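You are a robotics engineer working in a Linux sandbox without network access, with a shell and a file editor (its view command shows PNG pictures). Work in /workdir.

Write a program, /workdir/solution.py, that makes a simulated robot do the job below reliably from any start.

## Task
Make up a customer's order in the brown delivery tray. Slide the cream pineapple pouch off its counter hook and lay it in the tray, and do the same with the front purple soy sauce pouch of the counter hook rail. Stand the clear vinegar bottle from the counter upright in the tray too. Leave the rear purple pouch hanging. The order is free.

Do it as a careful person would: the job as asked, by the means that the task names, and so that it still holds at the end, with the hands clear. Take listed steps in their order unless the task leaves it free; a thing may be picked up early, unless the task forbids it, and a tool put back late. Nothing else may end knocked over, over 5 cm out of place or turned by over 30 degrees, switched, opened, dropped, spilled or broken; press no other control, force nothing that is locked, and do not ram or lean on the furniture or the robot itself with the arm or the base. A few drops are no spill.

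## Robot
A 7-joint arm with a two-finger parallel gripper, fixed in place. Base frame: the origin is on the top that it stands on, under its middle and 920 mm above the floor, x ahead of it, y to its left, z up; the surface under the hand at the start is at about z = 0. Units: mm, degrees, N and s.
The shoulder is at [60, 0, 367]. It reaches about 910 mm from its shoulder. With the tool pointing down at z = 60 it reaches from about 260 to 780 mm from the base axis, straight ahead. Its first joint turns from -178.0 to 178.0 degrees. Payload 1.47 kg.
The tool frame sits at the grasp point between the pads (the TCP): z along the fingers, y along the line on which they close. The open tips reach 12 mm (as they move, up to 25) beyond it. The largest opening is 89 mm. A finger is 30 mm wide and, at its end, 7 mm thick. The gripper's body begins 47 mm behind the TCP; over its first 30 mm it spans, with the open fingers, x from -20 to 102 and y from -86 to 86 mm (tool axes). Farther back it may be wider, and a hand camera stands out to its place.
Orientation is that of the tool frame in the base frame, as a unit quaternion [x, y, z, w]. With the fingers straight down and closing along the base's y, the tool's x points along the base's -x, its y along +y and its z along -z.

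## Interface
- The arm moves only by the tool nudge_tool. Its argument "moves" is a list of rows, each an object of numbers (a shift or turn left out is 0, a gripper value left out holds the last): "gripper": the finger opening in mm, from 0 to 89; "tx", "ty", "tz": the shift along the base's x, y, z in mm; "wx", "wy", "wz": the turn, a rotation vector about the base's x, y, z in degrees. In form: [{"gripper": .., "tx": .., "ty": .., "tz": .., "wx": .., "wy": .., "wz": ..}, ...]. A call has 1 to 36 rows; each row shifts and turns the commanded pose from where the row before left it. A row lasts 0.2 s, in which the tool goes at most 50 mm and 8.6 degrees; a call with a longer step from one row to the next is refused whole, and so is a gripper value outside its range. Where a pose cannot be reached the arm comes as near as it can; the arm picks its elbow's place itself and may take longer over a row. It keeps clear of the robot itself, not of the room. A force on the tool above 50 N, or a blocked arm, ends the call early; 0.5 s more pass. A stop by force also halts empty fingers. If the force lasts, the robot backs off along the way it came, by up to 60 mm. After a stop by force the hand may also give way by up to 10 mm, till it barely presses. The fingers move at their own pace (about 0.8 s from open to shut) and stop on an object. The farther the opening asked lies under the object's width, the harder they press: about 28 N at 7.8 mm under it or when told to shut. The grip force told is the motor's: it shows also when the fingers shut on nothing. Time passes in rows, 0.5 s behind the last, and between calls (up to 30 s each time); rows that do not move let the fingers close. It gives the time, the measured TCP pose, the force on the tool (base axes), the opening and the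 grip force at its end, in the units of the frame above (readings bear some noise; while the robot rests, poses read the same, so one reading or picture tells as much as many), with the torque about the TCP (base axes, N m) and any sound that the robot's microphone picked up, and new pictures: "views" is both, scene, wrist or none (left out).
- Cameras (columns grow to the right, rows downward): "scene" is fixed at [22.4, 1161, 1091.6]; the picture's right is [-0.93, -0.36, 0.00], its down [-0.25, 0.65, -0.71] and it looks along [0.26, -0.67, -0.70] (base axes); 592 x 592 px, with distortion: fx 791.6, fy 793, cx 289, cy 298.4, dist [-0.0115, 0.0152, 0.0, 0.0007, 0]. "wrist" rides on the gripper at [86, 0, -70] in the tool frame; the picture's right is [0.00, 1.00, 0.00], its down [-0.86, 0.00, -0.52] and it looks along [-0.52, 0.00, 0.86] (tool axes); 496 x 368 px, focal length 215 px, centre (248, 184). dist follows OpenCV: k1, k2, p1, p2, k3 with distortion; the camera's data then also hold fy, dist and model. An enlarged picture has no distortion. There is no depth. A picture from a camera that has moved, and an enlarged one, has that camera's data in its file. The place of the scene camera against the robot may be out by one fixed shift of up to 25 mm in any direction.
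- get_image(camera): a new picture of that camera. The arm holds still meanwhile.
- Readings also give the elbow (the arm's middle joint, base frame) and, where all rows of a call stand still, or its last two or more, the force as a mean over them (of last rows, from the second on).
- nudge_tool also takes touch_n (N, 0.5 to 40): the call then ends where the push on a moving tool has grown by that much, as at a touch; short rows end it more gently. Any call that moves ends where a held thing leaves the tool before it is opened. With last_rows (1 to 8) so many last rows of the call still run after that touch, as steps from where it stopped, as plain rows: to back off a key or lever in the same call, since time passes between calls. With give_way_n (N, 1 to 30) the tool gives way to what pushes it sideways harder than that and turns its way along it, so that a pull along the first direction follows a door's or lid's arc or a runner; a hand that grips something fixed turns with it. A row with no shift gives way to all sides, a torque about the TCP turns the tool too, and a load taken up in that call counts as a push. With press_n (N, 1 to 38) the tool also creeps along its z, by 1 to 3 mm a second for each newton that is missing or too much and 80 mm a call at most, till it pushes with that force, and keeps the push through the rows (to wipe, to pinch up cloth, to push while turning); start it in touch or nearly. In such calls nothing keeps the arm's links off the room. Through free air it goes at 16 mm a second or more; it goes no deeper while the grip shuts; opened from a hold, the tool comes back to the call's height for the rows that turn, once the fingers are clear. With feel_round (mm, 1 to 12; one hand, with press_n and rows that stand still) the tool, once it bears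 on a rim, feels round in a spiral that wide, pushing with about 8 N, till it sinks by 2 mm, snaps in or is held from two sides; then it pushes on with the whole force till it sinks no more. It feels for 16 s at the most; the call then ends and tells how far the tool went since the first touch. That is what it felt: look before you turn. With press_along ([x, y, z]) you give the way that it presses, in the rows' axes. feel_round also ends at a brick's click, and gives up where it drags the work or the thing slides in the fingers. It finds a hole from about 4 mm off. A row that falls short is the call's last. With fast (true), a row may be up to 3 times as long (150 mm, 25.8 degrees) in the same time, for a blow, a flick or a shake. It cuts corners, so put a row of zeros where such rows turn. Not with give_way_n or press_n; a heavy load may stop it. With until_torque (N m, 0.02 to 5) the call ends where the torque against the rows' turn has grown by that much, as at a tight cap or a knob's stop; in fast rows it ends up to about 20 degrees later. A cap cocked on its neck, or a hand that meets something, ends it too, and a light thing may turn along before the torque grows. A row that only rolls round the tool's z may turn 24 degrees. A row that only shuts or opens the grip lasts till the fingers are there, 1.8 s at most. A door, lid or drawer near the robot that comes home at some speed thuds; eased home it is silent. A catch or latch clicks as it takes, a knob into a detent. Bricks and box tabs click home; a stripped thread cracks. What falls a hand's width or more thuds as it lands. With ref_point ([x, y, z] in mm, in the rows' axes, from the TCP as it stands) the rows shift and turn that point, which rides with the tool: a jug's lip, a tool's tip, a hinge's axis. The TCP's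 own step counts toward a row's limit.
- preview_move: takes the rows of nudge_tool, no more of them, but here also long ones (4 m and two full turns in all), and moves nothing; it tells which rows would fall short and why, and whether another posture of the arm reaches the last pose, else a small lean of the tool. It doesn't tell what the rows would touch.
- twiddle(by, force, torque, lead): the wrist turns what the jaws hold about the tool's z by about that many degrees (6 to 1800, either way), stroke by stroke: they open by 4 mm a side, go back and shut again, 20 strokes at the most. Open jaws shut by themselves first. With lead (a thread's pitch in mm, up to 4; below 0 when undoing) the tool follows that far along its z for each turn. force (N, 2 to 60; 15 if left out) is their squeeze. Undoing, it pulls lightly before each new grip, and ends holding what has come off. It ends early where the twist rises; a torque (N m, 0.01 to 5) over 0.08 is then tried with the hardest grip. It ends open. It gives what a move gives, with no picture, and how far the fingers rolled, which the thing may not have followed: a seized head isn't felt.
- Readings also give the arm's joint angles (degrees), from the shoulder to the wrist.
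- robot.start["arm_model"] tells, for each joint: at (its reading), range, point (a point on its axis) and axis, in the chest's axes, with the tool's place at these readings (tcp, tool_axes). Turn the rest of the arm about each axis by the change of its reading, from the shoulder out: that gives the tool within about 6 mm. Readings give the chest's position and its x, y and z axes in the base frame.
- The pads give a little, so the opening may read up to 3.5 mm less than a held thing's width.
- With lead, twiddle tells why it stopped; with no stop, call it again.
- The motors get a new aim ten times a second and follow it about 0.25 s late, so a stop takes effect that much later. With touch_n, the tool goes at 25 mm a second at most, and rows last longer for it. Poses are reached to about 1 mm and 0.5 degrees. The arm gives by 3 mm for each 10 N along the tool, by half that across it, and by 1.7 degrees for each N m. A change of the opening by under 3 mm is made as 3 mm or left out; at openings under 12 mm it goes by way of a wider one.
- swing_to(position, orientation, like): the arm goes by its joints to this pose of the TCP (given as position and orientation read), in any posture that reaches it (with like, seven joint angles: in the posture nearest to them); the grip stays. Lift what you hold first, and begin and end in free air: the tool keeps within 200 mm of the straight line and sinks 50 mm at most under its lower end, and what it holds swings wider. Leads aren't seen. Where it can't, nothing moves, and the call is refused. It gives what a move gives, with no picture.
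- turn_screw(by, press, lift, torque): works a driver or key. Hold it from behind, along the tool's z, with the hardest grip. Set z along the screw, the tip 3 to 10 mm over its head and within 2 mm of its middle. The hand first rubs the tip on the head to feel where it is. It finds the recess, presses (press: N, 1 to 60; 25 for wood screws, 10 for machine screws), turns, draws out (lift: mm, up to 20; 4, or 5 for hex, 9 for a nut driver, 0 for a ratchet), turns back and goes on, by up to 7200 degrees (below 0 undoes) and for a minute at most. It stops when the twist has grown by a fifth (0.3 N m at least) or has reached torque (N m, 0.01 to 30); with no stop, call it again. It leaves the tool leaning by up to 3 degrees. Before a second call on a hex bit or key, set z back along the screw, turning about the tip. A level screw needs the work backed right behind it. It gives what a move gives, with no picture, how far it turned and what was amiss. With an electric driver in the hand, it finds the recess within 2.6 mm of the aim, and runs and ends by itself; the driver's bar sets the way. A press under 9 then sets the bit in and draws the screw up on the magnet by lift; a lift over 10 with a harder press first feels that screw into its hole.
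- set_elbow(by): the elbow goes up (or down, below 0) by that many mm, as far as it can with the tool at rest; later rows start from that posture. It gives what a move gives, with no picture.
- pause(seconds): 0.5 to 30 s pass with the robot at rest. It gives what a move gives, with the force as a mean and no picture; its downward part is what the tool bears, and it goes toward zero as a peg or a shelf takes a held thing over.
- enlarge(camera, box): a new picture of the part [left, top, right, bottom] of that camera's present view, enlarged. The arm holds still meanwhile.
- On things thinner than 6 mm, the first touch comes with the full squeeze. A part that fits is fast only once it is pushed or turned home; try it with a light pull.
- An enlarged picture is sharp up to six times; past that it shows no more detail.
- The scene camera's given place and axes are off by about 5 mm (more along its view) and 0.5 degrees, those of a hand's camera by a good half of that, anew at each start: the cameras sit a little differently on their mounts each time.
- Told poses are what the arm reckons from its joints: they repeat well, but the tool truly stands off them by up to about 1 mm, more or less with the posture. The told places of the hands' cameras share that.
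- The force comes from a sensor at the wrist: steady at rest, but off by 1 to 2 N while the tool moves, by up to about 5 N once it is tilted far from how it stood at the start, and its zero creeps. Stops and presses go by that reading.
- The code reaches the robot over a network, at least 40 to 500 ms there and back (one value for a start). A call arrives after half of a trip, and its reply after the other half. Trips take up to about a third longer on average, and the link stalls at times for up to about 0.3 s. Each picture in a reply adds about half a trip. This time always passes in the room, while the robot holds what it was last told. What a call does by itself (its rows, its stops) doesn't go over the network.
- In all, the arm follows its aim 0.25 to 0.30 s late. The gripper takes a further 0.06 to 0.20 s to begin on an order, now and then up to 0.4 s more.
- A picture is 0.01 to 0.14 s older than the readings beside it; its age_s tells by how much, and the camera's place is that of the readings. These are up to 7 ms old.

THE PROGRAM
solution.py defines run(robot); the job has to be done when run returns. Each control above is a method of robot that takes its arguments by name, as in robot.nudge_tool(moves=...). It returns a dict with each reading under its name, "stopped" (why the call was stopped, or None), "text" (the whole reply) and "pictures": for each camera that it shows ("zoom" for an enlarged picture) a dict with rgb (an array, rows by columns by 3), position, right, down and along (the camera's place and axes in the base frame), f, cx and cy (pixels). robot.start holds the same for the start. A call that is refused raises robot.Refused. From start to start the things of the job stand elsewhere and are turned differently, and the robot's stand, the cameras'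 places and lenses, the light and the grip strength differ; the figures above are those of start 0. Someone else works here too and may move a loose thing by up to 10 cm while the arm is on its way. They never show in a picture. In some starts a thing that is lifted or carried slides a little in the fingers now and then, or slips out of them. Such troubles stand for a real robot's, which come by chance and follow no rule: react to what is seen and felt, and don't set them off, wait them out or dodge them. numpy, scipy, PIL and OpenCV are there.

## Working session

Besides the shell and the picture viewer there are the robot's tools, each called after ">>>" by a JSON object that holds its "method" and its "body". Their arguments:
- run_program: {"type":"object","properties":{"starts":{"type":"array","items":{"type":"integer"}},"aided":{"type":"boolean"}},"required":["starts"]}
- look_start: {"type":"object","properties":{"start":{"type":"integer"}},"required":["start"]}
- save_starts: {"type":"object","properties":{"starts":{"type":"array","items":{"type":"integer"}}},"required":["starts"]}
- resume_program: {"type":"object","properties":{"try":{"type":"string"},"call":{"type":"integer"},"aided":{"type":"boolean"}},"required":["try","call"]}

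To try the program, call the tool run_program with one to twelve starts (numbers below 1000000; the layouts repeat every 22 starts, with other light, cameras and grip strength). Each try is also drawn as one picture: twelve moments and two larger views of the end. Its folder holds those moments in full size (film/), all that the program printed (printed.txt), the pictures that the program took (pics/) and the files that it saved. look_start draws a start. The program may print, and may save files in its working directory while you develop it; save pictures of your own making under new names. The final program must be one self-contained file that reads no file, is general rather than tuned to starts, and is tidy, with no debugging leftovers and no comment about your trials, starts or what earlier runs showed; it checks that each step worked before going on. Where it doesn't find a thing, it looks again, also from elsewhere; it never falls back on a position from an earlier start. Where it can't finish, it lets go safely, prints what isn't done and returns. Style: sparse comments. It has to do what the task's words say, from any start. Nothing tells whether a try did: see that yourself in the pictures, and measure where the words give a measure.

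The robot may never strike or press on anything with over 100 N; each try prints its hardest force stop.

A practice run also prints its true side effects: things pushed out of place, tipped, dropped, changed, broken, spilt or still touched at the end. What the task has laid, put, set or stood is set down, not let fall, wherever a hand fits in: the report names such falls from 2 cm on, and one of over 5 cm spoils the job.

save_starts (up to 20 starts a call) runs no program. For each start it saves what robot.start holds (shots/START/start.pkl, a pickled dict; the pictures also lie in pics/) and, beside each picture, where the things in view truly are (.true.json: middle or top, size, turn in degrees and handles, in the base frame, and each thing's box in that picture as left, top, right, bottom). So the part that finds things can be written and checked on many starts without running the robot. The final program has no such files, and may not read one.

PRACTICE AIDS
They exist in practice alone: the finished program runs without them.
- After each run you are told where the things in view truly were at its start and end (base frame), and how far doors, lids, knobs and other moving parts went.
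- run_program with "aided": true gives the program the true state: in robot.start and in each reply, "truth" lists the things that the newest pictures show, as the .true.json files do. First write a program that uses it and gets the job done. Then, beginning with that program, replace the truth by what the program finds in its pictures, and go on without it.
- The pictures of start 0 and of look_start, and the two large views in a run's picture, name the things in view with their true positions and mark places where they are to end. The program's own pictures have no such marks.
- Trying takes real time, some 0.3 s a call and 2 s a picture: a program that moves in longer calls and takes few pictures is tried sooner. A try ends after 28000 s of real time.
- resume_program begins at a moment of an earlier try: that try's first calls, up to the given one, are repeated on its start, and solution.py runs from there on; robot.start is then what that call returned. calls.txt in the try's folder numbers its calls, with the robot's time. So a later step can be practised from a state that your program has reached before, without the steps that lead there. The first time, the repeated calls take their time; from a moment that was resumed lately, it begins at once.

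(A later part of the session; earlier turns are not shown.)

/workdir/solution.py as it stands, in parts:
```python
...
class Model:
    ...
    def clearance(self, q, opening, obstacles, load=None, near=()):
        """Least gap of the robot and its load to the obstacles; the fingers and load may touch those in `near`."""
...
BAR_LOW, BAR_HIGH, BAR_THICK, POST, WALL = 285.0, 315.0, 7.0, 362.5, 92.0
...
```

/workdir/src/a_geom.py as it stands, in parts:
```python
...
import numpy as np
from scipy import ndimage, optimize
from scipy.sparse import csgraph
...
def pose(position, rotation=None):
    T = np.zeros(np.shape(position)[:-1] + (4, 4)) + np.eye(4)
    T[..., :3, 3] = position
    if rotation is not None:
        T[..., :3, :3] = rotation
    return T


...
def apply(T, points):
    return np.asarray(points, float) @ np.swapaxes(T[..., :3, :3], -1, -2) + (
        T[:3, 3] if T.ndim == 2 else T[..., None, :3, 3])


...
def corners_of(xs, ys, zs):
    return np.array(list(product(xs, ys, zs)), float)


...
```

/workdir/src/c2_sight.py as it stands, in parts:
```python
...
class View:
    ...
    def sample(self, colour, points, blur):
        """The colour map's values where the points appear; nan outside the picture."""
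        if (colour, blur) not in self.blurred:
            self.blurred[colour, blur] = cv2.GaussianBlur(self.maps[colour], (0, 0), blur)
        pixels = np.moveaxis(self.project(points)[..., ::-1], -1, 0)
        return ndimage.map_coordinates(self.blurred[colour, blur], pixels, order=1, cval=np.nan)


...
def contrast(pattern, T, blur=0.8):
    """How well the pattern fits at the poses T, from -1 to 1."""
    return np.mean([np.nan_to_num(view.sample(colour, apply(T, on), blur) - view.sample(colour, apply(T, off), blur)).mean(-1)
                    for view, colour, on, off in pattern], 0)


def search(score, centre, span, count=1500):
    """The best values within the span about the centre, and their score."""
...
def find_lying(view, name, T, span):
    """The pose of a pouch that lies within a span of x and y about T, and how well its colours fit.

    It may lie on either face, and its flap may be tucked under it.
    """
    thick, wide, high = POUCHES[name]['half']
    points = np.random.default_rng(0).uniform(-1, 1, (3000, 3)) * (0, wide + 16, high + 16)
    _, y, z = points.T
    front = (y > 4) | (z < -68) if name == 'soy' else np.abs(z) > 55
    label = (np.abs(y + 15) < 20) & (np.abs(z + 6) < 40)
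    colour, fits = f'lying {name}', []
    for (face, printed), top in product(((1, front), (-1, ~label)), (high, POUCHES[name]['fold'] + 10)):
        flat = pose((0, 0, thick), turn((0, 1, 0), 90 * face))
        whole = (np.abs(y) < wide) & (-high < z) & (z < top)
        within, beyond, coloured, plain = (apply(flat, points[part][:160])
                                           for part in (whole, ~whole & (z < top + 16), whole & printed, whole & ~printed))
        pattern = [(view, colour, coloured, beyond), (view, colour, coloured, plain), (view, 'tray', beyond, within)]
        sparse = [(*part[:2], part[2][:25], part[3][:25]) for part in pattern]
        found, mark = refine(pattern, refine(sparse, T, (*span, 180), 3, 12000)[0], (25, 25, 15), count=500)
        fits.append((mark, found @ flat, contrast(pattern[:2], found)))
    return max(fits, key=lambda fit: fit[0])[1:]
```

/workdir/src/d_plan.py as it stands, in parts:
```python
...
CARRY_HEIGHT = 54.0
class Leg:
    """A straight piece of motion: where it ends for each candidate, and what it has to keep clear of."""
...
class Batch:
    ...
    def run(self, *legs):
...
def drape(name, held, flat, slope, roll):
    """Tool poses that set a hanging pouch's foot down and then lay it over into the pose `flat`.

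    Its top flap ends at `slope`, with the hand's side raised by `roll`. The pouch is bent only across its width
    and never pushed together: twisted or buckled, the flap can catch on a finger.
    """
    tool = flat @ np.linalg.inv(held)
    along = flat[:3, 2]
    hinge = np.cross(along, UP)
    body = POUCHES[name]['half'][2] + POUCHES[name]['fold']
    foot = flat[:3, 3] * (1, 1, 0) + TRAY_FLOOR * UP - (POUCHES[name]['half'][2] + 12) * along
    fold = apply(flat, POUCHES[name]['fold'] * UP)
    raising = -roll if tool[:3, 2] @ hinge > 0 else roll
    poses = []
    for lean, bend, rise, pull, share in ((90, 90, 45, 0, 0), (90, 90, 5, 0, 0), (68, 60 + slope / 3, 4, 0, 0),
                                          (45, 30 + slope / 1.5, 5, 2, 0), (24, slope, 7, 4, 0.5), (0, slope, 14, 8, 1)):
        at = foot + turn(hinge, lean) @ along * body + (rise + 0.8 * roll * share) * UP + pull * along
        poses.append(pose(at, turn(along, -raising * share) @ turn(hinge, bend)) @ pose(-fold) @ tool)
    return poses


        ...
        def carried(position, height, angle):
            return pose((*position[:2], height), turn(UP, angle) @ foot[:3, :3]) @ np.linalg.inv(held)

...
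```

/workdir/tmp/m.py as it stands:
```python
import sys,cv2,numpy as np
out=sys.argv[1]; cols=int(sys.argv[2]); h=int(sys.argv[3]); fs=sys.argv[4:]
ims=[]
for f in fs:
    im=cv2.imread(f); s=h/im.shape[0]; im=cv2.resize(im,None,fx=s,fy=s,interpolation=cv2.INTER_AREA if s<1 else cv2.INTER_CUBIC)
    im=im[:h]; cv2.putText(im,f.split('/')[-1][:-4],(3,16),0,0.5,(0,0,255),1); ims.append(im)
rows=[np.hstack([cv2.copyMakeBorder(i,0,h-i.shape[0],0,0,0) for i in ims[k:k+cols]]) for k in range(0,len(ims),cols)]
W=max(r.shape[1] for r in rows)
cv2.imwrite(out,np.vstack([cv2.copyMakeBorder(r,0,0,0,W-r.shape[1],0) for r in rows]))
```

View /workdir/tmp/v.png

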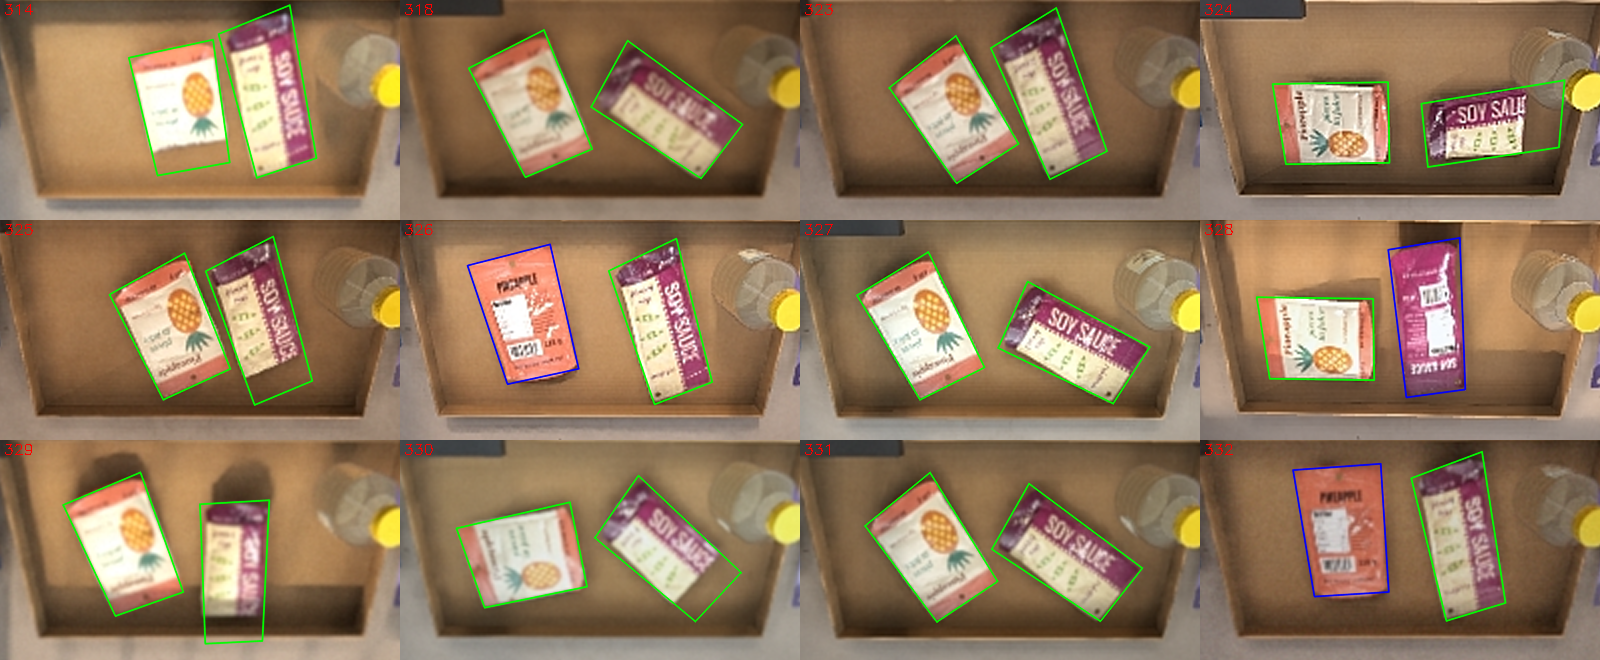

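```bash
cd /workdir && grep -n -A14 "^flat" runs/057_start329/log.txt | head -18 | cut -c1-170; grep -n -A24 "^flat" runs/057_start324/log.txt | head -26 | cut -c1-170; ls runs/057_start329/pics/*.png | xargs -n1 basename | tr '\n' ' '; echo;  ls runs/057_start324/pics/*.png | xargs -n1 basename | tr '\n' ' '
```

```text
62:flat [240.  507.2  17. ] 14.590319394779124 -0.9999999999999998
63-  133.9 move p[281,487,54] F[0.7,0.0,0.3] w1.7/21 q[85,50,-35,126,129,76,-152] 
64-  136.3 grip 24.0 p[281,487,54] F[0.2,0.3,-0.3] w24.1/0 q[85,50,-35,126,129,76,-152] 
65-  137.7 move p[320,431,65] F[0.2,0.7,0.1] w24.1/0 q[80,50,-40,129,122,83,-154] 
66-   view 6
67-  140.0 grip 0.0 p[319,431,64] F[0.4,0.5,0.2] w0.0/19 q[80,50,-40,129,122,83,-154] 
68-  141.6 grip 24.0 p[319,431,64] F[0.0,0.5,0.1] w24.1/0 q[80,50,-40,129,122,83,-154] 
69-  143.6 move p[320,432,134] F[0.2,0.2,-0.3] w24.1/0 q[86,38,-47,134,115,78,-149] 
70-  145.7 swing dq 3.4 p[150,486,307] F[-0.2,0.2,0.1] w24.1/0 q[86,10,-34,131,85,78,-127] 
71-  147.6 swing dq 3.3 p[50,423,456] F[0.0,0.2,-0.1] w24.1/0 q[90,-16,-24,128,56,80,-106] 
72-  149.4 swing dq 1.6 p[102,414,483] F[-0.3,0.2,0.3] w24.1/0 q[81,-10,-11,106,25,90,-106] 
73-  151.3 swing dq 5.1 p[198,409,567] F[0.1,0.0,0.0] w24.1/0 q[80,-5,-5,83,-7,100,-106] 
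74-  153.1 grip 89.0 p[198,410,567] F[-0.1,-0.1,-0.1] w88.8/0 q[80,-5,-5,83,-7,100,-105] 
75-   view 7
76-fine tray 0.79 [-0.1 -1.2  0.1]
--
99:flat [253.8 312.3  15. ] 29.740973527323536 -0.9999999999999998
100-  213.2 move p[273,357,53] F[0.2,0.4,0.0] w1.7/21 q[63,41,1,108,-13,62,129] 
59:flat [254.6 409.6  17. ] 59.46908107462276 -0.9999999999999998
60-  105.9 move p[272,457,64] F[0.2,0.6,-0.1] w1.5/25 q[53,46,2,97,26,61,-107] 
61-  107.2 grip 24.0 p[272,457,64] F[-0.3,0.1,-0.3] w23.9/0 q[53,46,2,98,26,61,-107] 
62-  108.2 move p[322,480,102] F[-0.1,0.2,0.1] w23.9/0 q[52,49,0,83,24,72,-105] 
63-   view 6
64-  109.5 grip 0.0 p[322,480,101] F[0.0,0.3,0.3] w1.5/24 q[52,49,0,84,24,72,-105] 
65-CLING
66-  111.3 move p[280,458,76] F[0.1,0.9,0.2] w1.5/25 q[53,45,2,96,26,63,-107] 
67-  112.5 grip 40.0 p[280,458,76] F[-0.3,0.1,0.1] w40.0/0 q[53,45,2,96,26,63,-107] 
68-  116.2 move p[280,458,76] F[-0.1,0.3,0.1] w40.0/0 q[54,45,1,96,26,64,-108] 
69-  117.4 grip 24.0 p[279,458,76] F[0.0,0.5,0.1] w23.9/0 q[54,45,1,96,26,64,-107] 
70-  118.4 move p[322,480,100] F[-0.2,0.0,0.1] w23.9/0 q[52,50,1,83,24,72,-105] 
71-   view 7
72-  119.7 grip 0.0 p[322,480,101] F[-0.1,0.2,0.3] w0.0/22 q[52,50,1,83,24,72,-105] 
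73-  120.9 grip 24.0 p[322,480,101] F[-0.1,0.2,0.4] w23.9/0 q[52,50,1,83,24,72,-105] 
74-  122.7 move p[322,482,171] F[-0.1,0.1,0.2] w23.9/0 q[52,42,0,83,24,79,-103] 
75-  124.2 swing dq 4.6 p[255,441,401] F[-0.2,0.3,-0.4] w23.9/0 q[58,10,4,92,8,90,-106] 
76-  125.7 swing dq 1.4 p[194,309,567] F[0.2,0.0,-0.4] w23.9/0 q[70,-23,1,100,-6,100,-110] 
77-  127.2 grip 89.0 p[194,309,567] F[0.3,-0.1,-0.2] w88.8/0 q[70,-23,1,100,-6,100,-110] 
78-   view 8
79-fine tray 0.68 [ 0.3  0.2 -4. ]
80-lying soy 0.83 [267.1 445.   13. ] [12.5 35.3 -4. ]
81-  world rail [577.8 309.5] -0.0 tray [238.7 320.1] -0.5 bottle [184.7 491.7] {'soy': (array([568.8, 589.5]), np.float64(0.3)), 'pineapple': (array([572.8, 289.6]), np.
82-  130.7 grip 24.0 p[194,309,567] F[0.1,0.0,-0.2] w23.9/0 q[70,-23,1,100,-6,100,-110] 
83-  133.0 swing dq 0.7 p[471,289,440] F[0.2,0.0,-0.2] w23.9/0 q[39,-4,-1,106,-9,68,-139] 
--
000_scene.png 000_wrist.png 005_wrist.png 006_scene.png 013_wrist.png 018_wrist.png 023_scene.png 031_scene.png 042_wrist.png 043_scene.png 048_wrist.png 052_wrist.png 062_zoom.png 072_scene.png 078_scene.png 080_zoom.png 084_wrist.png 095_wrist.png 096_scene.png 099_wrist.png 102_wrist.png 110_zoom.png 118_scene.png 122_scene.png 124_zoom.png 127_wrist.png 138_wrist.png 139_scene.png 
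000_scene.png 000_wrist.png 004_wrist.png 005_scene.png 010_wrist.png 018_wrist.png 023_scene.png 030_scene.png 040_wrist.png 041_scene.png 045_wrist.png 048_wrist.png 055_zoom.png 065_scene.png 071_scene.png 074_zoom.png 077_wrist.png 085_wrist.png 094_wrist.png 095_scene.png 098_wrist.png 102_wrist.png 109_zoom.png 117_scene.png 121_scene.png 123_zoom.png 126_wrist.png 134_wrist.png 135_scene.png 
```

```bash
cd /workdir && python3 tmp/m.py tmp/v.png 3 400 runs/057_start329/pics/{062_zoom,080_zoom,084_wrist}.png runs/057_start324/pics/{074_zoom,077_wrist,085_wrist}.png
```

```text
(no output)
```

View /workdir/tmp/v.png

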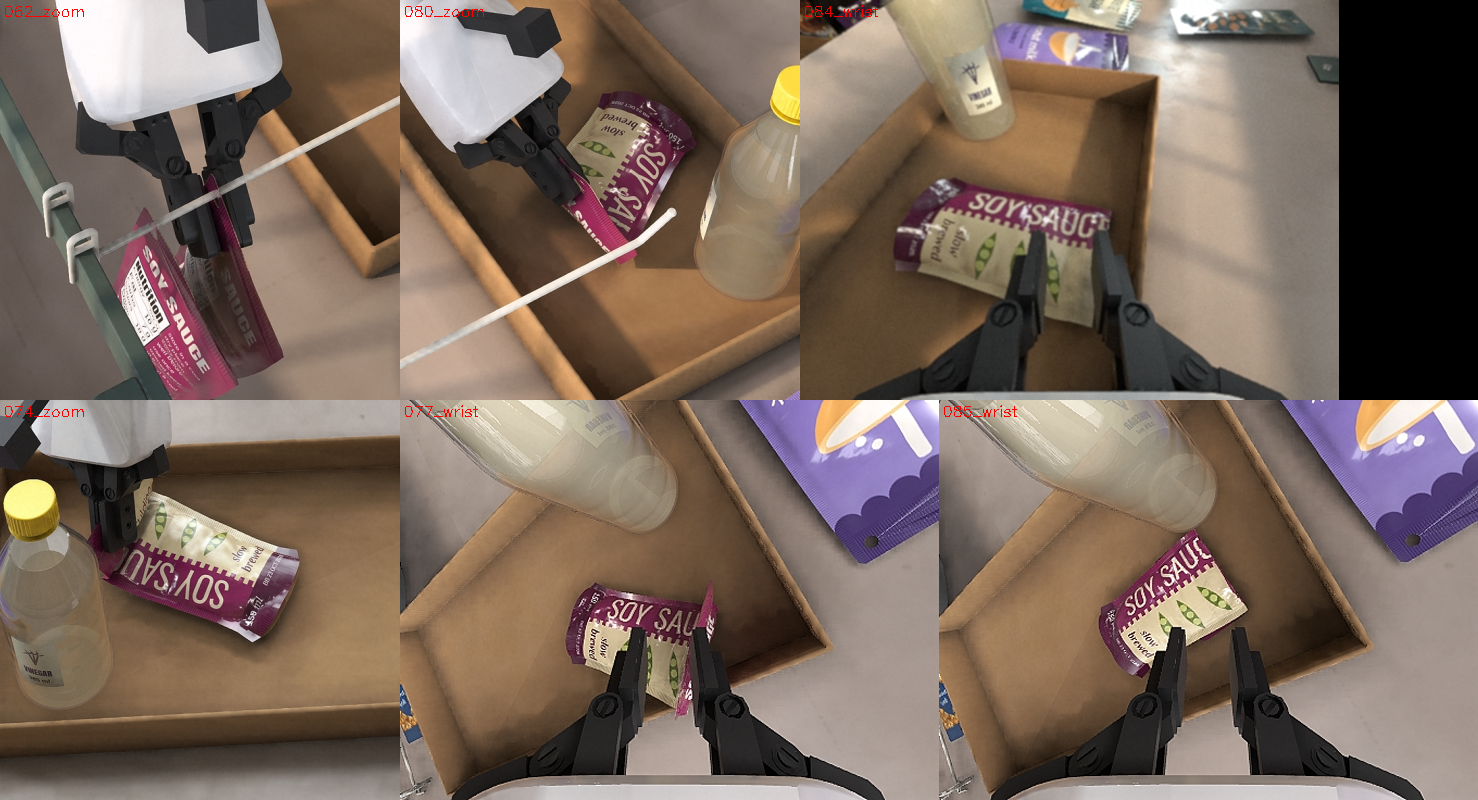

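```bash
cd /workdir && cat > tmp/final.sh <<'E'
#!/bin/bash
cd /workdir; cat src/a_geom.py src/b_model.py src/c_world.py src/c2_sight.py src/d_plan.py src/e_arm.py src/f_job.py | grep -v '# DEV$' | python3 -c "import sys; sys.stdout.write(sys.stdin.read().rstrip()+'\n')" > solution.py; python3 -m py_compile solution.py
E
chmod +x tmp/final.sh; tmp/final.sh; wc solution.py; awk 'length>120{print FILENAME":"FNR": "length": "$0}' src/*.py | grep -v '# DEV$'; grep -nE "note\(|[^.]log\(|snap|[^.f] ?keep\(|tell\(|FLATS|KEPT|pickle|open\(|truth" solution.py; grep -n " $" solution.py; python3 -m pyflakes solution.py 2>&1 | head
python3 - <<'E'
import ast,re,collections
s=open('/workdir/solution.py').read(); t=ast.parse(s)
c=collections.Counter(re.findall(r'[A-Za-z_]\w*',s))
names=set()
for n in ast.walk(t):
    if isinstance(n,(ast.FunctionDef,ast.ClassDef)): names.add(n.name)
    if isinstance(n,ast.Name) and isinstance(n.ctx,ast.Store): names.add(n.id)
    if isinstance(n,ast.alias): names.add((n.asname or n.name))
    if isinstance(n,ast.Attribute) and isinstance(n.ctx,ast.Store): names.add(n.attr)
print('once:',[n for n in names if c[n]<2])
for f in ast.walk(t):
    if isinstance(f,ast.FunctionDef):
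        st={n.id for n in ast.walk(f) if isinstance(n,ast.Name) and isinstance(n.ctx,ast.Store)}|{a.arg for a in f.args.args}
        ld={n.id for n in ast.walk(f) if isinstance(n,ast.Name) and isinstance(n.ctx,ast.Load)}
        if st-ld-{'_','self'}: print(f.name,st-ld-{'_','self'})
print(re.findall(r'\n\n\n\n+',s))
E
```

```text
 1388  8116 65478 solution.py
src/c2_sight.py:102: 126:     return np.mean([np.nan_to_num(view.sample(colour, apply(T, on), blur) - view.sample(colour, apply(T, off), blur)).mean(-1)
src/c2_sight.py:139: 124:     return pose(search(lambda by: sum(contrast(pattern, view.camera @ pose(-by)) for view, pattern in zip(views, patterns)),
src/c2_sight.py:174: 124:         parts += [corners_of((6, 31), (y - 12.5, y + 12.5), (30, BAR_LOW)), corners_of((-24, 60), (y - 25, y + 25), (0, 4))]
src/c2_sight.py:289: 123:                                            for part in (whole, ~whole & (z < top + 16), whole & printed, whole & ~printed))
src/d_plan.py:203: 121:                                           (45, 30 + slope / 1.5, 5, 2, 0), (24, slope, 7, 4, 0.5), (0, slope, 14, 8, 1)):
src/d_plan.py:225: 128:     needed = np.vstack([corners_of((0,), (-wide - 22, wide + 22), (-high - 4,)), corners_of((0,), (-wide, wide), (high - 15,))])
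src/d_plan.py:262: 121:     batch = Batch(arm.model, np.arange(len(ends)), np.tile(arm.q, (len(ends), 1))).run(Leg(ends, 2, obstacles, margin=0))
src/d_plan.py:283: 123:         paths.append([carried(foot[:3, 3], max(lift, foot[2, 3]), 0), carried(via, lift, 0), carried(via, CARRY_HEIGHT, 0),
src/e_arm.py:75: 122:         free = (self.model.clearance(qs, self.width, obstacles) > 2) & (np.abs(qs[:, 6]) < self.model.limits[6, 1] - 0.15)
640:    def keep(self, which):
python3.13: No module named pyflakes
once: ['optimize']
[]
```

```bash
cd /workdir && python3 - <<'E'
def sub(p,*pairs):
    s=open(p).read()
    for a,b in pairs:
        assert s.count(a)==1,(p,a)
        s=s.replace(a,b)
    open(p,'w').write(s)
sub('src/a_geom.py',("from scipy import ndimage, optimize","from scipy import ndimage"))
sub('src/c2_sight.py',
('''    return np.mean([np.nan_to_num(view.sample(colour, apply(T, on), blur) - view.sample(colour, apply(T, off), blur)).mean(-1)
                    for view, colour, on, off in pattern], 0)
''','''    steps = [view.sample(colour, apply(T, on), blur) - view.sample(colour, apply(T, off), blur)
             for view, colour, on, off in pattern]
    return np.mean([np.nan_to_num(step).mean(-1) for step in steps], 0)
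'''),
('''    return pose(search(lambda by: sum(contrast(pattern, view.camera @ pose(-by)) for view, pattern in zip(views, patterns)),
                       (0, 0, 0), (7, 7, 7), 4000)[0])
''','''
    def score(by):
        return sum(contrast(pattern, view.camera @ pose(-by)) for view, pattern in zip(views, patterns))

    return pose(search(score, (0, 0, 0), (7, 7, 7), 4000)[0])
'''),
('''(30, BAR_LOW)), corners_of((-24, 60)''','''(30, BAR_LOW)),
                  corners_of((-24, 60)'''),
('''        within, beyond, coloured, plain = (apply(flat, points[part][:160])
                                           for part in (whole, ~whole & (z < top + 16), whole & printed, whole & ~printed))
''','''        areas = whole, ~whole & (z < top + 16), whole & printed, whole & ~printed
        within, beyond, coloured, plain = (apply(flat, points[area][:160]) for area in areas)
'''))
sub('src/d_plan.py',
('''    poses = []
    for lean, bend, rise, pull, share in ((90, 90, 45, 0, 0), (90, 90, 5, 0, 0), (68, 60 + slope / 3, 4, 0, 0),
                                          (45, 30 + slope / 1.5, 5, 2, 0), (24, slope, 7, 4, 0.5), (0, slope, 14, 8, 1)):
''','''    stations = ((90, 90, 45, 0, 0), (90, 90, 5, 0, 0), (68, 60 + slope / 3, 4, 0, 0),
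                (45, 30 + slope / 1.5, 5, 2, 0), (24, slope, 7, 4, 0.5), (0, slope, 14, 8, 1))
    poses = []
    for lean, bend, rise, pull, share in stations:
'''),
('''(-high - 4,)), corners_of((0,), (-wide, wide), (high - 15,))])''','''(-high - 4,)),
                        corners_of((0,), (-wide, wide), (high - 15,))])'''),
('''np.tile(arm.q, (len(ends), 1))).run(Leg(ends, 2, obstacles, margin=0))
''','''np.tile(arm.q, (len(ends), 1)))
    batch.run(Leg(ends, 2, obstacles, margin=0))
'''),
('''max(lift, foot[2, 3]), 0), carried(via, lift, 0), carried(via, CARRY_HEIGHT, 0),
''','''max(lift, foot[2, 3]), 0),
                      carried(via, lift, 0), carried(via, CARRY_HEIGHT, 0),
'''))
sub('src/e_arm.py',
('''        free = (self.model.clearance(qs, self.width, obstacles) > 2) & (np.abs(qs[:, 6]) < self.model.limits[6, 1] - 0.15)
''','''        in_range = np.abs(qs[:, 6]) < self.model.limits[6, 1] - 0.15
        free = in_range & (self.model.clearance(qs, self.width, obstacles) > 2)
'''))
E
tmp/final.sh; awk 'length>120' solution.py | wc -l; grep -n "#" solution.py; python3 -c "
import random; random.seed(7); out=[]
for l in range(22):
    out.append(22*random.randrange(5000,45000)+l)
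random.shuffle(out); print(out,[s%22 for s in out])"
```

```text
0
18:# ---------------------------------------------------------------- geometry
104:# ---------------------------------------------------------------- model of the robot
142:        # Re-express the chain about the posture with all joints at zero.
231:# ---------------------------------------------------------------- the things and where they are
236:# A hook's root, bend and tip, from the spot on the counter under its root.
240:# Pouch axes: x through it, y across, z toward its top, a thin flap from z = fold on. It hangs rolled about x.
284:            # Past the rail's ends the counter isn't surveyed: the arm stays high there.
322:# ---------------------------------------------------------------- seeing
399:# A pattern is a list of parts (view, colour, points that show the colour, points that don't), in a thing's axes.
623:# ---------------------------------------------------------------- planning
847:    # The foot may land beside its place, as the pouch swings in the pinch; the limp top may touch a wall.
966:# ---------------------------------------------------------------- moving
1065:# ---------------------------------------------------------------- the job
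1079:    # Looking
1235:    # The bottle
1292:    # The pouches
1342:            arm.move(clear, step=45)  # briskly, or the pad drags the pouch along
1364:    # The whole order
[735232, 882623, 233917, 904505, 193631, 210732, 841620, 712925, 419551, 245702, 214438, 679252, 950254, 576884, 722082, 457001, 164066, 327493, 195227, 637237, 179611, 240786] [14, 5, 13, 19, 9, 16, 10, 15, 11, 6, 4, 2, 8, 0, 20, 17, 12, 1, 21, 7, 3, 18]
```

>>> {"method": "run_program", "body": {"starts": [735232,882623,233917,904505,193631,210732,841620,712925,419551,245702,214438]}}

```text
start 735232: the program ran to its end; ended at 215 s after 105 calls; force stops 0; side effects: none; picture: runs/058_start735232/film.png
truly, at the start (base frame, mm): soy sauce pouch middle [508.0, 697.0, 194.0], turned -89.0 degrees; delivery tray top [240.0, 420.0, 4.0], turned 0.0 degrees; pineapple pouch middle [544.0, 390.0, 216.0], turned -89.0 degrees; vinegar bottle middle [452.0, 128.0, 94.0], turned -116.0 degrees; bottle cap middle [452.0, 128.0, 183.0], turned -116.0 degrees; third counter hook middle [486.0, 390.0, 294.0], turned -90.0 degrees; spare hook middle [237.0, 24.0, 9.0], turned 36.0 degrees; spare hook middle [246.0, -68.0, 9.0], turned 40.0 degrees; peanut bag middle [199.0, 100.0, 10.0], turned -92.0 degrees
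truly, at the end (base frame, mm): soy sauce pouch middle [239.0, 484.0, 13.0]; delivery tray top [240.0, 420.0, 4.0], turned 0.0 degrees; pineapple pouch middle [242.0, 372.0, 11.0]; vinegar bottle middle [184.0, 592.0, 98.0], turned -115.0 degrees; bottle cap middle [184.0, 592.0, 187.0], turned -115.0 degrees; third counter hook middle [486.0, 390.0, 295.0], turned -90.0 degrees
The order is made up.

start 882623: the program ran to its end; ended at 187 s after 99 calls; force stops 0; side effects: none; picture: runs/058_start882623/film.png
truly, at the start (base frame, mm): soy sauce pouch middle [508.0, 597.0, 194.0], turned -89.0 degrees; delivery tray top [240.0, 320.0, 4.0], turned 0.0 degrees; pineapple pouch middle [544.0, 290.0, 216.0], turned -89.0 degrees; vinegar bottle middle [539.0, 121.0, 94.0], turned 124.0 degrees; first counter hook middle [486.0, 590.0, 294.0], turned -90.0 degrees; coconut milk pouch middle [225.0, 650.0, 9.0], turned -84.0 degrees; delivery tray middle [240.0, 320.0, 20.0], turned 0.0 degrees; third counter hook middle [486.0, 290.0, 294.0], turned -90.0 degrees
truly, at the end (base frame, mm): soy sauce pouch middle [240.0, 419.0, 13.0]; delivery tray top [240.0, 320.0, 4.0], turned 0.0 degrees; pineapple pouch middle [263.0, 225.0, 11.0]; vinegar bottle middle [183.0, 491.0, 98.0], turned 124.0 degrees; bottle cap middle [183.0, 491.0, 187.0], turned 124.0 degrees; third counter hook middle [486.0, 289.0, 295.0], turned -90.0 degrees
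The order is made up.

start 233917: the program ran to its end; ended at 195 s after 101 calls; force stops 0; side effects: none; picture: runs/058_start233917/film.png
truly, at the start (base frame, mm): soy sauce pouch middle [781.0, 63.0, 194.0], turned -134.0 degrees; delivery tray top [396.0, 57.0, 4.0], turned -45.0 degrees; pineapple pouch middle [590.0, -179.0, 216.0], turned -134.0 degrees; vinegar bottle middle [221.0, -407.0, 94.0], turned -12.0 degrees; third counter hook middle [549.0, -139.0, 294.0], turned -135.0 degrees; delivery tray middle [396.0, 57.0, 20.0], turned -45.0 degrees; first counter hook middle [761.0, 73.0, 294.0], turned -135.0 degrees
truly, at the end (base frame, mm): soy sauce pouch middle [449.0, 83.0, 13.0]; delivery tray top [396.0, 57.0, 4.0], turned -45.0 degrees; pineapple pouch middle [347.0, -29.0, 11.0]; vinegar bottle middle [482.0, 219.0, 98.0], turned 78.0 degrees; bottle cap middle [482.0, 219.0, 187.0], turned 78.0 degrees; third counter hook middle [550.0, -138.0, 295.0], turned -135.0 degrees
truly, parts that move: shop scale tare button slides from 0 (shut) to 2 (open) mm: -0 at the start, -0 to -0 on the way, -0 at the end
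The order is made up.

start 904505: the program ran to its end; ended at 201 s after 104 calls; force stops 0; side effects: none; picture: runs/058_start904505/film.png
truly, at the start (base frame, mm): soy sauce pouch middle [508.0, 597.0, 194.0], turned -89.0 degrees; delivery tray top [240.0, 320.0, 4.0], turned 0.0 degrees; pineapple pouch middle [544.0, 290.0, 216.0], turned -89.0 degrees; vinegar bottle middle [628.0, 43.0, 94.0], turned -59.0 degrees; third counter hook middle [486.0, 290.0, 294.0], turned -90.0 degrees; bottle cap middle [628.0, 43.0, 183.0], turned -59.0 degrees; first counter hook middle [486.0, 590.0, 294.0], turned -90.0 degrees; delivery tray middle [240.0, 320.0, 20.0], turned 0.0 degrees; soy sauce pouch middle [543.0, 597.0, 192.0], turned -88.0 degrees
truly, at the end (base frame, mm): soy sauce pouch middle [246.0, 418.0, 13.0]; delivery tray top [240.0, 320.0, 4.0], turned 0.0 degrees; pineapple pouch middle [249.0, 231.0, 11.0]; vinegar bottle middle [190.0, 489.0, 98.0], turned -59.0 degrees; bottle cap middle [190.0, 489.0, 187.0], turned -59.0 degrees; third counter hook middle [486.0, 290.0, 295.0], turned -90.0 degrees
The order is made up.

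start 193631: the program ran to its end; ended at 194 s after 103 calls; force stops 0; side effects: none; picture: runs/058_start193631/film.png
truly, at the start (base frame, mm): soy sauce pouch middle [508.0, 697.0, 194.0], turned -89.0 degrees; delivery tray top [240.0, 420.0, 4.0], turned 0.0 degrees; pineapple pouch middle [544.0, 390.0, 216.0], turned -89.0 degrees; vinegar bottle middle [336.0, 111.0, 94.0], turned -84.0 degrees; bottle cap middle [336.0, 111.0, 183.0], turned -84.0 degrees; third counter hook middle [486.0, 390.0, 294.0], turned -90.0 degrees; spare hook middle [237.0, 24.0, 9.0], turned 36.0 degrees; spare hook middle [246.0, -68.0, 9.0], turned 40.0 degrees; peanut bag middle [199.0, 100.0, 10.0], turned -92.0 degrees
truly, at the end (base frame, mm): soy sauce pouch middle [238.0, 486.0, 13.0]; delivery tray top [240.0, 420.0, 4.0], turned 0.0 degrees; pineapple pouch middle [247.0, 331.0, 11.0]; vinegar bottle middle [185.0, 593.0, 98.0], turned -83.0 degrees; bottle cap middle [185.0, 593.0, 187.0], turned -83.0 degrees; third counter hook middle [486.0, 390.0, 295.0], turned -90.0 degrees
The order is made up.

start 210732: the program ran to its end; ended at 181 s after 102 calls; force stops 0; side effects: none; picture: runs/058_start210732/film.png
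truly, at the start (base frame, mm): soy sauce pouch middle [508.0, 597.0, 194.0], turned -89.0 degrees; delivery tray top [240.0, 320.0, 4.0], turned 0.0 degrees; pineapple pouch middle [544.0, 290.0, 216.0], turned -89.0 degrees; vinegar bottle middle [465.0, 245.0, 94.0], turned -166.0 degrees; bottle cap middle [465.0, 245.0, 183.0], turned -166.0 degrees; third counter hook middle [486.0, 290.0, 294.0], turned -90.0 degrees; spare hook middle [237.0, -76.0, 9.0], turned 36.0 degrees; delivery tray middle [240.0, 320.0, 20.0], turned 0.0 degrees; peanut bag middle [199.0, 0.0, 10.0], turned -92.0 degrees
truly, at the end (base frame, mm): soy sauce pouch middle [256.0, 419.0, 13.0]; delivery tray top [240.0, 320.0, 4.0], turned 0.0 degrees; pineapple pouch middle [250.0, 231.0, 11.0]; vinegar bottle middle [187.0, 491.0, 98.0], turned -106.0 degrees; bottle cap middle [187.0, 491.0, 187.0], turned -106.0 degrees; third counter hook middle [486.0, 289.0, 295.0], turned -90.0 degrees
The order is made up.

start 841620: the program ran to its end; ended at 196 s after 103 calls; force stops 0; side effects: none; picture: runs/058_start841620/film.png
truly, at the start (base frame, mm): soy sauce pouch middle [508.0, 597.0, 194.0], turned -89.0 degrees; delivery tray top [240.0, 320.0, 4.0], turned 0.0 degrees; pineapple pouch middle [544.0, 290.0, 216.0], turned -89.0 degrees; vinegar bottle middle [604.0, 95.0, 94.0], turned 170.0 degrees; third counter hook middle [486.0, 290.0, 294.0], turned -90.0 degrees; delivery tray middle [240.0, 320.0, 20.0], turned 0.0 degrees; first counter hook middle [486.0, 590.0, 294.0], turned -90.0 degrees; bottle cap middle [604.0, 95.0, 183.0], turned 170.0 degrees
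truly, at the end (base frame, mm): soy sauce pouch middle [247.0, 416.0, 13.0]; delivery tray top [240.0, 320.0, 4.0], turned 0.0 degrees; pineapple pouch middle [253.0, 231.0, 11.0]; vinegar bottle middle [184.0, 495.0, 98.0], turned 170.0 degrees; bottle cap middle [184.0, 495.0, 187.0], turned 170.0 degrees; third counter hook middle [486.0, 290.0, 295.0], turned -90.0 degrees
The order is made up.

start 712925: the program ran to its end; ended at 200 s after 105 calls; force stops 0; side effects: none; picture: runs/058_start712925/film.png
truly, at the start (base frame, mm): soy sauce pouch middle [508.0, 697.0, 194.0], turned -89.0 degrees; delivery tray top [240.0, 420.0, 4.0], turned 0.0 degrees; pineapple pouch middle [544.0, 390.0, 216.0], turned -89.0 degrees; vinegar bottle middle [461.0, 46.0, 94.0], turned -179.0 degrees; bottle cap middle [461.0, 46.0, 183.0], turned -179.0 degrees; third counter hook middle [486.0, 390.0, 294.0], turned -90.0 degrees
truly, at the end (base frame, mm): soy sauce pouch middle [244.0, 496.0, 13.0]; delivery tray top [240.0, 420.0, 4.0], turned 0.0 degrees; pineapple pouch middle [242.0, 347.0, 11.0]; vinegar bottle middle [190.0, 595.0, 98.0], turned 177.0 degrees; bottle cap middle [190.0, 595.0, 187.0], turned 177.0 degrees; third counter hook middle [486.0, 389.0, 295.0], turned -90.0 degrees
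The order is made up.

start 419551: the program ran to its end; ended at 199 s after 107 calls; force stops 0; side effects: none; picture: runs/058_start419551/film.png
truly, at the start (base frame, mm): soy sauce pouch middle [508.0, 697.0, 194.0], turned -89.0 degrees; delivery tray top [240.0, 420.0, 4.0], turned 0.0 degrees; pineapple pouch middle [544.0, 390.0, 216.0], turned -89.0 degrees; vinegar bottle middle [449.0, 315.0, 94.0], turned -31.0 degrees; bottle cap middle [449.0, 315.0, 183.0], turned -31.0 degrees; third counter hook middle [486.0, 390.0, 294.0], turned -90.0 degrees; spare hook middle [237.0, 24.0, 9.0], turned 36.0 degrees
truly, at the end (base frame, mm): soy sauce pouch middle [245.0, 489.0, 13.0]; delivery tray top [240.0, 420.0, 4.0], turned 0.0 degrees; pineapple pouch middle [243.0, 335.0, 11.0]; vinegar bottle middle [188.0, 592.0, 98.0], turned -1.0 degrees; bottle cap middle [188.0, 592.0, 187.0], turned -1.0 degrees; third counter hook middle [486.0, 391.0, 295.0], turned -90.0 degrees
The order is made up.

start 245702: the program ran to its end; ended at 180 s after 102 calls; force stops 0; side effects: none; picture: runs/058_start245702/film.png
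truly, at the start (base frame, mm): soy sauce pouch middle [508.0, 697.0, 194.0], turned -89.0 degrees; delivery tray top [240.0, 420.0, 4.0], turned 0.0 degrees; pineapple pouch middle [544.0, 390.0, 216.0], turned -89.0 degrees; vinegar bottle middle [493.0, 117.0, 94.0], turned 86.0 degrees
truly, at the end (base frame, mm): soy sauce pouch middle [231.0, 490.0, 13.0]; delivery tray top [240.0, 420.0, 4.0], turned 0.0 degrees; pineapple pouch middle [218.0, 323.0, 11.0]; vinegar bottle middle [181.0, 587.0, 98.0], turned 86.0 degrees; bottle cap middle [181.0, 587.0, 187.0], turned 86.0 degrees; third counter hook middle [486.0, 389.0, 295.0], turned -90.0 degrees
The order is made up.

start 214438: the program ran to its end; ended at 204 s after 104 calls; force stops 0; side effects: none; picture: runs/058_start214438/film.png
truly, at the start (base frame, mm): soy sauce pouch middle [53.0, 558.0, 194.0], turned 1.0 degrees; delivery tray top [330.0, 290.0, 4.0], turned 90.0 degrees; pineapple pouch middle [360.0, 594.0, 216.0], turned 1.0 degrees; vinegar bottle middle [730.0, 460.0, 94.0], turned 2.0 degrees; third counter hook middle [360.0, 536.0, 294.0], turned 0.0 degrees; first counter hook middle [60.0, 536.0, 294.0], turned 0.0 degrees; delivery tray middle [330.0, 290.0, 20.0], turned 90.0 degrees
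truly, at the end (base frame, mm): soy sauce pouch middle [443.0, 331.0, 13.0]; delivery tray top [330.0, 290.0, 4.0], turned 90.0 degrees; pineapple pouch middle [246.0, 296.0, 11.0]; vinegar bottle middle [506.0, 242.0, 98.0], turned 62.0 degrees; bottle cap middle [506.0, 242.0, 187.0], turned 62.0 degrees; third counter hook middle [361.0, 536.0, 295.0], turned 0.0 degrees
The order is made up.
```

>>> {"method": "run_program", "body": {"starts": [679252,950254,576884,722082,457001,164066,327493,195227,637237,179611,240786]}}

```text
start 679252: the program ran to its end; ended at 177 s after 104 calls; force stops 0; side effects: none; picture: runs/059_start679252/film.png
truly, at the start (base frame, mm): soy sauce pouch middle [508.0, 697.0, 194.0], turned -89.0 degrees; delivery tray top [240.0, 420.0, 4.0], turned 0.0 degrees; pineapple pouch middle [544.0, 390.0, 216.0], turned -89.0 degrees; vinegar bottle middle [482.0, 226.0, 94.0], turned -89.0 degrees; bottle cap middle [482.0, 226.0, 183.0], turned -89.0 degrees; third counter hook middle [486.0, 390.0, 294.0], turned -90.0 degrees; spare hook middle [237.0, 24.0, 9.0], turned 36.0 degrees; peanut bag middle [199.0, 100.0, 10.0], turned -92.0 degrees; spare hook middle [246.0, -68.0, 9.0], turned 40.0 degrees
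truly, at the end (base frame, mm): soy sauce pouch middle [260.0, 478.0, 13.0]; delivery tray top [240.0, 420.0, 4.0], turned 0.0 degrees; pineapple pouch middle [225.0, 336.0, 11.0]; vinegar bottle middle [183.0, 591.0, 98.0], turned -89.0 degrees; bottle cap middle [183.0, 591.0, 187.0], turned -89.0 degrees; third counter hook middle [486.0, 390.0, 295.0], turned -90.0 degrees
The order is made up.

start 950254: the program ran to its end; ended at 200 s after 98 calls; force stops 0; side effects: none; picture: runs/059_start950254/film.png
truly, at the start (base frame, mm): soy sauce pouch middle [508.0, 597.0, 194.0], turned -89.0 degrees; delivery tray top [240.0, 320.0, 4.0], turned 0.0 degrees; pineapple pouch middle [544.0, 290.0, 216.0], turned -89.0 degrees; vinegar bottle middle [499.0, 11.0, 94.0], turned 76.0 degrees; third counter hook middle [486.0, 290.0, 294.0], turned -90.0 degrees; first counter hook middle [486.0, 590.0, 294.0], turned -90.0 degrees; soy sauce pouch middle [543.0, 597.0, 192.0], turned -88.0 degrees; delivery tray middle [240.0, 320.0, 20.0], turned 0.0 degrees
truly, at the end (base frame, mm): soy sauce pouch middle [250.0, 425.0, 13.0]; delivery tray top [240.0, 320.0, 4.0], turned 0.0 degrees; pineapple pouch middle [220.0, 230.0, 11.0]; vinegar bottle middle [188.0, 492.0, 98.0], turned 76.0 degrees; bottle cap middle [188.0, 492.0, 187.0], turned 76.0 degrees; third counter hook middle [486.0, 290.0, 295.0], turned -90.0 degrees
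The order is made up.

start 576884: the program ran to its end; ended at 214 s after 107 calls; force stops 0; side effects: none; picture: runs/059_start576884/film.png
truly, at the start (base frame, mm): soy sauce pouch middle [508.0, 597.0, 194.0], turned -89.0 degrees; delivery tray top [240.0, 320.0, 4.0], turned 0.0 degrees; pineapple pouch middle [544.0, 290.0, 216.0], turned -89.0 degrees; vinegar bottle middle [575.0, 143.0, 94.0], turned 2.0 degrees; coconut milk pouch middle [225.0, 650.0, 9.0], turned -84.0 degrees
truly, at the end (base frame, mm): soy sauce pouch middle [248.0, 413.0, 13.0]; delivery tray top [240.0, 320.0, 4.0], turned 0.0 degrees; pineapple pouch middle [285.0, 240.0, 16.0]; vinegar bottle middle [186.0, 489.0, 98.0], turned 62.0 degrees; bottle cap middle [186.0, 489.0, 187.0], turned 62.0 degrees; third counter hook middle [486.0, 290.0, 295.0], turned -90.0 degrees
The order is made up.

start 722082: the program ran to its end; ended at 196 s after 104 calls; force stops 0; side effects: none; picture: runs/059_start722082/film.png
truly, at the start (base frame, mm): soy sauce pouch middle [781.0, 64.0, 194.0], turned -134.0 degrees; delivery tray top [396.0, 57.0, 4.0], turned -45.0 degrees; pineapple pouch middle [590.0, -179.0, 216.0], turned -134.0 degrees; vinegar bottle middle [282.0, -407.0, 94.0], turned -175.0 degrees; third counter hook middle [549.0, -139.0, 294.0], turned -135.0 degrees; delivery tray middle [396.0, 57.0, 20.0], turned -45.0 degrees; first counter hook middle [761.0, 74.0, 294.0], turned -135.0 degrees; bottle cap middle [282.0, -407.0, 183.0], turned -175.0 degrees
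truly, at the end (base frame, mm): soy sauce pouch middle [431.0, 91.0, 13.0]; delivery tray top [396.0, 57.0, 4.0], turned -45.0 degrees; pineapple pouch middle [330.0, -16.0, 11.0]; vinegar bottle middle [481.0, 214.0, 98.0], turned -174.0 degrees; bottle cap middle [481.0, 214.0, 187.0], turned -174.0 degrees; third counter hook middle [548.0, -139.0, 295.0], turned -135.0 degrees
The order is made up.

start 457001: the program ran to its end; ended at 190 s after 107 calls; force stops 0; side effects: none; picture: runs/059_start457001/film.png
truly, at the start (base frame, mm): soy sauce pouch middle [508.0, 697.0, 194.0], turned -89.0 degrees; delivery tray top [240.0, 420.0, 4.0], turned 0.0 degrees; pineapple pouch middle [544.0, 390.0, 216.0], turned -89.0 degrees; vinegar bottle middle [600.0, 207.0, 94.0], turned 143.0 degrees
truly, at the end (base frame, mm): soy sauce pouch middle [268.0, 492.0, 14.0]; delivery tray top [240.0, 420.0, 4.0], turned 0.0 degrees; pineapple pouch middle [227.0, 358.0, 11.0]; vinegar bottle middle [185.0, 594.0, 98.0], turned 141.0 degrees; bottle cap middle [185.0, 594.0, 187.0], turned 141.0 degrees; third counter hook middle [486.0, 389.0, 295.0], turned -90.0 degrees
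The order is made up.

start 164066: the program ran to its end; ended at 198 s after 104 calls; force stops 0; side effects: none; picture: runs/059_start164066/film.png
truly, at the start (base frame, mm): soy sauce pouch middle [508.0, 697.0, 194.0], turned -89.0 degrees; delivery tray top [240.0, 420.0, 4.0], turned 0.0 degrees; pineapple pouch middle [544.0, 390.0, 216.0], turned -89.0 degrees; vinegar bottle middle [494.0, 135.0, 94.0], turned -86.0 degrees; bottle cap middle [494.0, 135.0, 183.0], turned -86.0 degrees; third counter hook middle [486.0, 390.0, 294.0], turned -90.0 degrees
truly, at the end (base frame, mm): soy sauce pouch middle [237.0, 484.0, 13.0]; delivery tray top [240.0, 420.0, 4.0], turned 0.0 degrees; pineapple pouch middle [264.0, 359.0, 11.0]; vinegar bottle middle [192.0, 593.0, 98.0], turned -87.0 degrees; bottle cap middle [192.0, 593.0, 187.0], turned -87.0 degrees; third counter hook middle [486.0, 390.0, 295.0], turned -90.0 degrees
The order is made up.

start 327493: the program ran to its end; ended at 215 s after 102 calls; force stops 0; side effects: none; picture: runs/059_start327493/film.png
truly, at the start (base frame, mm): soy sauce pouch middle [508.0, 597.0, 194.0], turned -89.0 degrees; delivery tray top [240.0, 320.0, 4.0], turned 0.0 degrees; pineapple pouch middle [544.0, 290.0, 216.0], turned -89.0 degrees; vinegar bottle middle [531.0, 59.0, 94.0], turned 50.0 degrees; delivery tray middle [240.0, 320.0, 20.0], turned 0.0 degrees
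truly, at the end (base frame, mm): soy sauce pouch middle [253.0, 409.0, 13.0]; delivery tray top [240.0, 320.0, 4.0], turned 0.0 degrees; pineapple pouch middle [239.0, 232.0, 11.0]; vinegar bottle middle [190.0, 494.0, 98.0], turned 52.0 degrees; bottle cap middle [190.0, 494.0, 187.0], turned 52.0 degrees; third counter hook middle [486.0, 290.0, 295.0], turned -90.0 degrees
The order is made up.

start 195227: the program ran to its end; ended at 191 s after 106 calls; force stops 0; side effects: none; picture: runs/059_start195227/film.png
truly, at the start (base frame, mm): soy sauce pouch middle [508.0, 697.0, 194.0], turned -89.0 degrees; delivery tray top [240.0, 420.0, 4.0], turned 0.0 degrees; pineapple pouch middle [544.0, 390.0, 216.0], turned -89.0 degrees; vinegar bottle middle [418.0, 163.0, 94.0], turned 43.0 degrees
truly, at the end (base frame, mm): soy sauce pouch middle [229.0, 480.0, 13.0]; delivery tray top [240.0, 420.0, 4.0], turned 0.0 degrees; pineapple pouch middle [249.0, 360.0, 11.0]; vinegar bottle middle [187.0, 591.0, 98.0], turned 43.0 degrees; bottle cap middle [187.0, 591.0, 187.0], turned 43.0 degrees; third counter hook middle [486.0, 390.0, 295.0], turned -90.0 degrees
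The order is made up.

start 637237: the program ran to its end; ended at 194 s after 105 calls; force stops 0; side effects: none; picture: runs/059_start637237/film.png
truly, at the start (base frame, mm): soy sauce pouch middle [508.0, 697.0, 194.0], turned -89.0 degrees; delivery tray top [240.0, 420.0, 4.0], turned 0.0 degrees; pineapple pouch middle [544.0, 390.0, 216.0], turned -89.0 degrees; vinegar bottle middle [428.0, 59.0, 94.0], turned 141.0 degrees; bottle cap middle [428.0, 59.0, 183.0], turned 141.0 degrees; third counter hook middle [486.0, 390.0, 294.0], turned -90.0 degrees; spare hook middle [237.0, 24.0, 9.0], turned 36.0 degrees
truly, at the end (base frame, mm): soy sauce pouch middle [238.0, 507.0, 13.0]; delivery tray top [240.0, 420.0, 4.0], turned 0.0 degrees; pineapple pouch middle [236.0, 326.0, 11.0]; vinegar bottle middle [185.0, 591.0, 98.0], turned 141.0 degrees; bottle cap middle [185.0, 591.0, 187.0], turned 141.0 degrees; third counter hook middle [486.0, 389.0, 295.0], turned -90.0 degrees
The order is made up.

start 179611: the program ran to its end; ended at 197 s after 104 calls; force stops 0; side effects: none; picture: runs/059_start179611/film.png
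truly, at the start (base frame, mm): soy sauce pouch middle [508.0, 597.0, 194.0], turned -89.0 degrees; delivery tray top [240.0, 320.0, 4.0], turned 0.0 degrees; pineapple pouch middle [544.0, 290.0, 216.0], turned -89.0 degrees; vinegar bottle middle [489.0, -132.0, 94.0], turned 163.0 degrees; bottle cap middle [489.0, -132.0, 183.0], turned 162.0 degrees; spare hook middle [237.0, -76.0, 9.0], turned 36.0 degrees; spare hook middle [246.0, -168.0, 9.0], turned 40.0 degrees; third counter hook middle [486.0, 290.0, 294.0], turned -90.0 degrees; peanut bag middle [199.0, 0.0, 10.0], turned -92.0 degrees
truly, at the end (base frame, mm): soy sauce pouch middle [250.0, 414.0, 13.0]; delivery tray top [240.0, 320.0, 4.0], turned 0.0 degrees; pineapple pouch middle [241.0, 245.0, 11.0]; vinegar bottle middle [189.0, 494.0, 98.0], turned 162.0 degrees; bottle cap middle [189.0, 494.0, 187.0], turned 162.0 degrees; third counter hook middle [486.0, 289.0, 295.0], turned -90.0 degrees
truly, parts that move: shop scale tare button slides from 0 (shut) to 2 (open) mm: -0 at the start, -0 to -0 on the way, -0 at the end
The order is made up.

start 240786: the program ran to its end; ended at 182 s after 100 calls; force stops 0; side effects: none; picture: runs/059_start240786/film.png
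truly, at the start (base frame, mm): soy sauce pouch middle [508.0, 697.0, 194.0], turned -89.0 degrees; delivery tray top [240.0, 420.0, 4.0], turned 0.0 degrees; pineapple pouch middle [544.0, 390.0, 216.0], turned -89.0 degrees; vinegar bottle middle [530.0, 164.0, 94.0], turned -88.0 degrees; third counter hook middle [486.0, 390.0, 294.0], turned -90.0 degrees; bottle cap middle [530.0, 164.0, 183.0], turned -88.0 degrees; delivery tray middle [240.0, 420.0, 20.0], turned 0.0 degrees; first counter hook middle [486.0, 690.0, 294.0], turned -90.0 degrees
truly, at the end (base frame, mm): soy sauce pouch middle [243.0, 475.0, 13.0]; delivery tray top [240.0, 420.0, 4.0], turned 0.0 degrees; pineapple pouch middle [239.0, 332.0, 11.0]; vinegar bottle middle [184.0, 592.0, 98.0], turned -88.0 degrees; bottle cap middle [184.0, 592.0, 187.0], turned -88.0 degrees; third counter hook middle [486.0, 390.0, 295.0], turned -90.0 degrees
The order is made up.
```

```bash
cd /workdir && cat > tmp/ends.py <<'E'
import sys,glob,cv2,numpy as np
T=[]
for d in sorted(glob.glob(f'runs/{sys.argv[1]}_start*')):
    im=cv2.imread(sorted(glob.glob(d+'/pics/*_wrist.png'))[-1])[10:320,110:430]
    im=cv2.resize(im,None,fx=1.4,fy=1.4,interpolation=cv2.INTER_CUBIC)
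    cv2.putText(im,d.split('start')[1],(4,18),0,0.6,(0,0,255),2); T.append(im)
while len(T)%4: T.append(T[0]*0)
cv2.imwrite(sys.argv[2],np.vstack([np.hstack(T[i:i+4]) for i in range(0,len(T),4)]))
E
python3 tmp/ends.py 058 tmp/v.png
```

```text
(no output)
```

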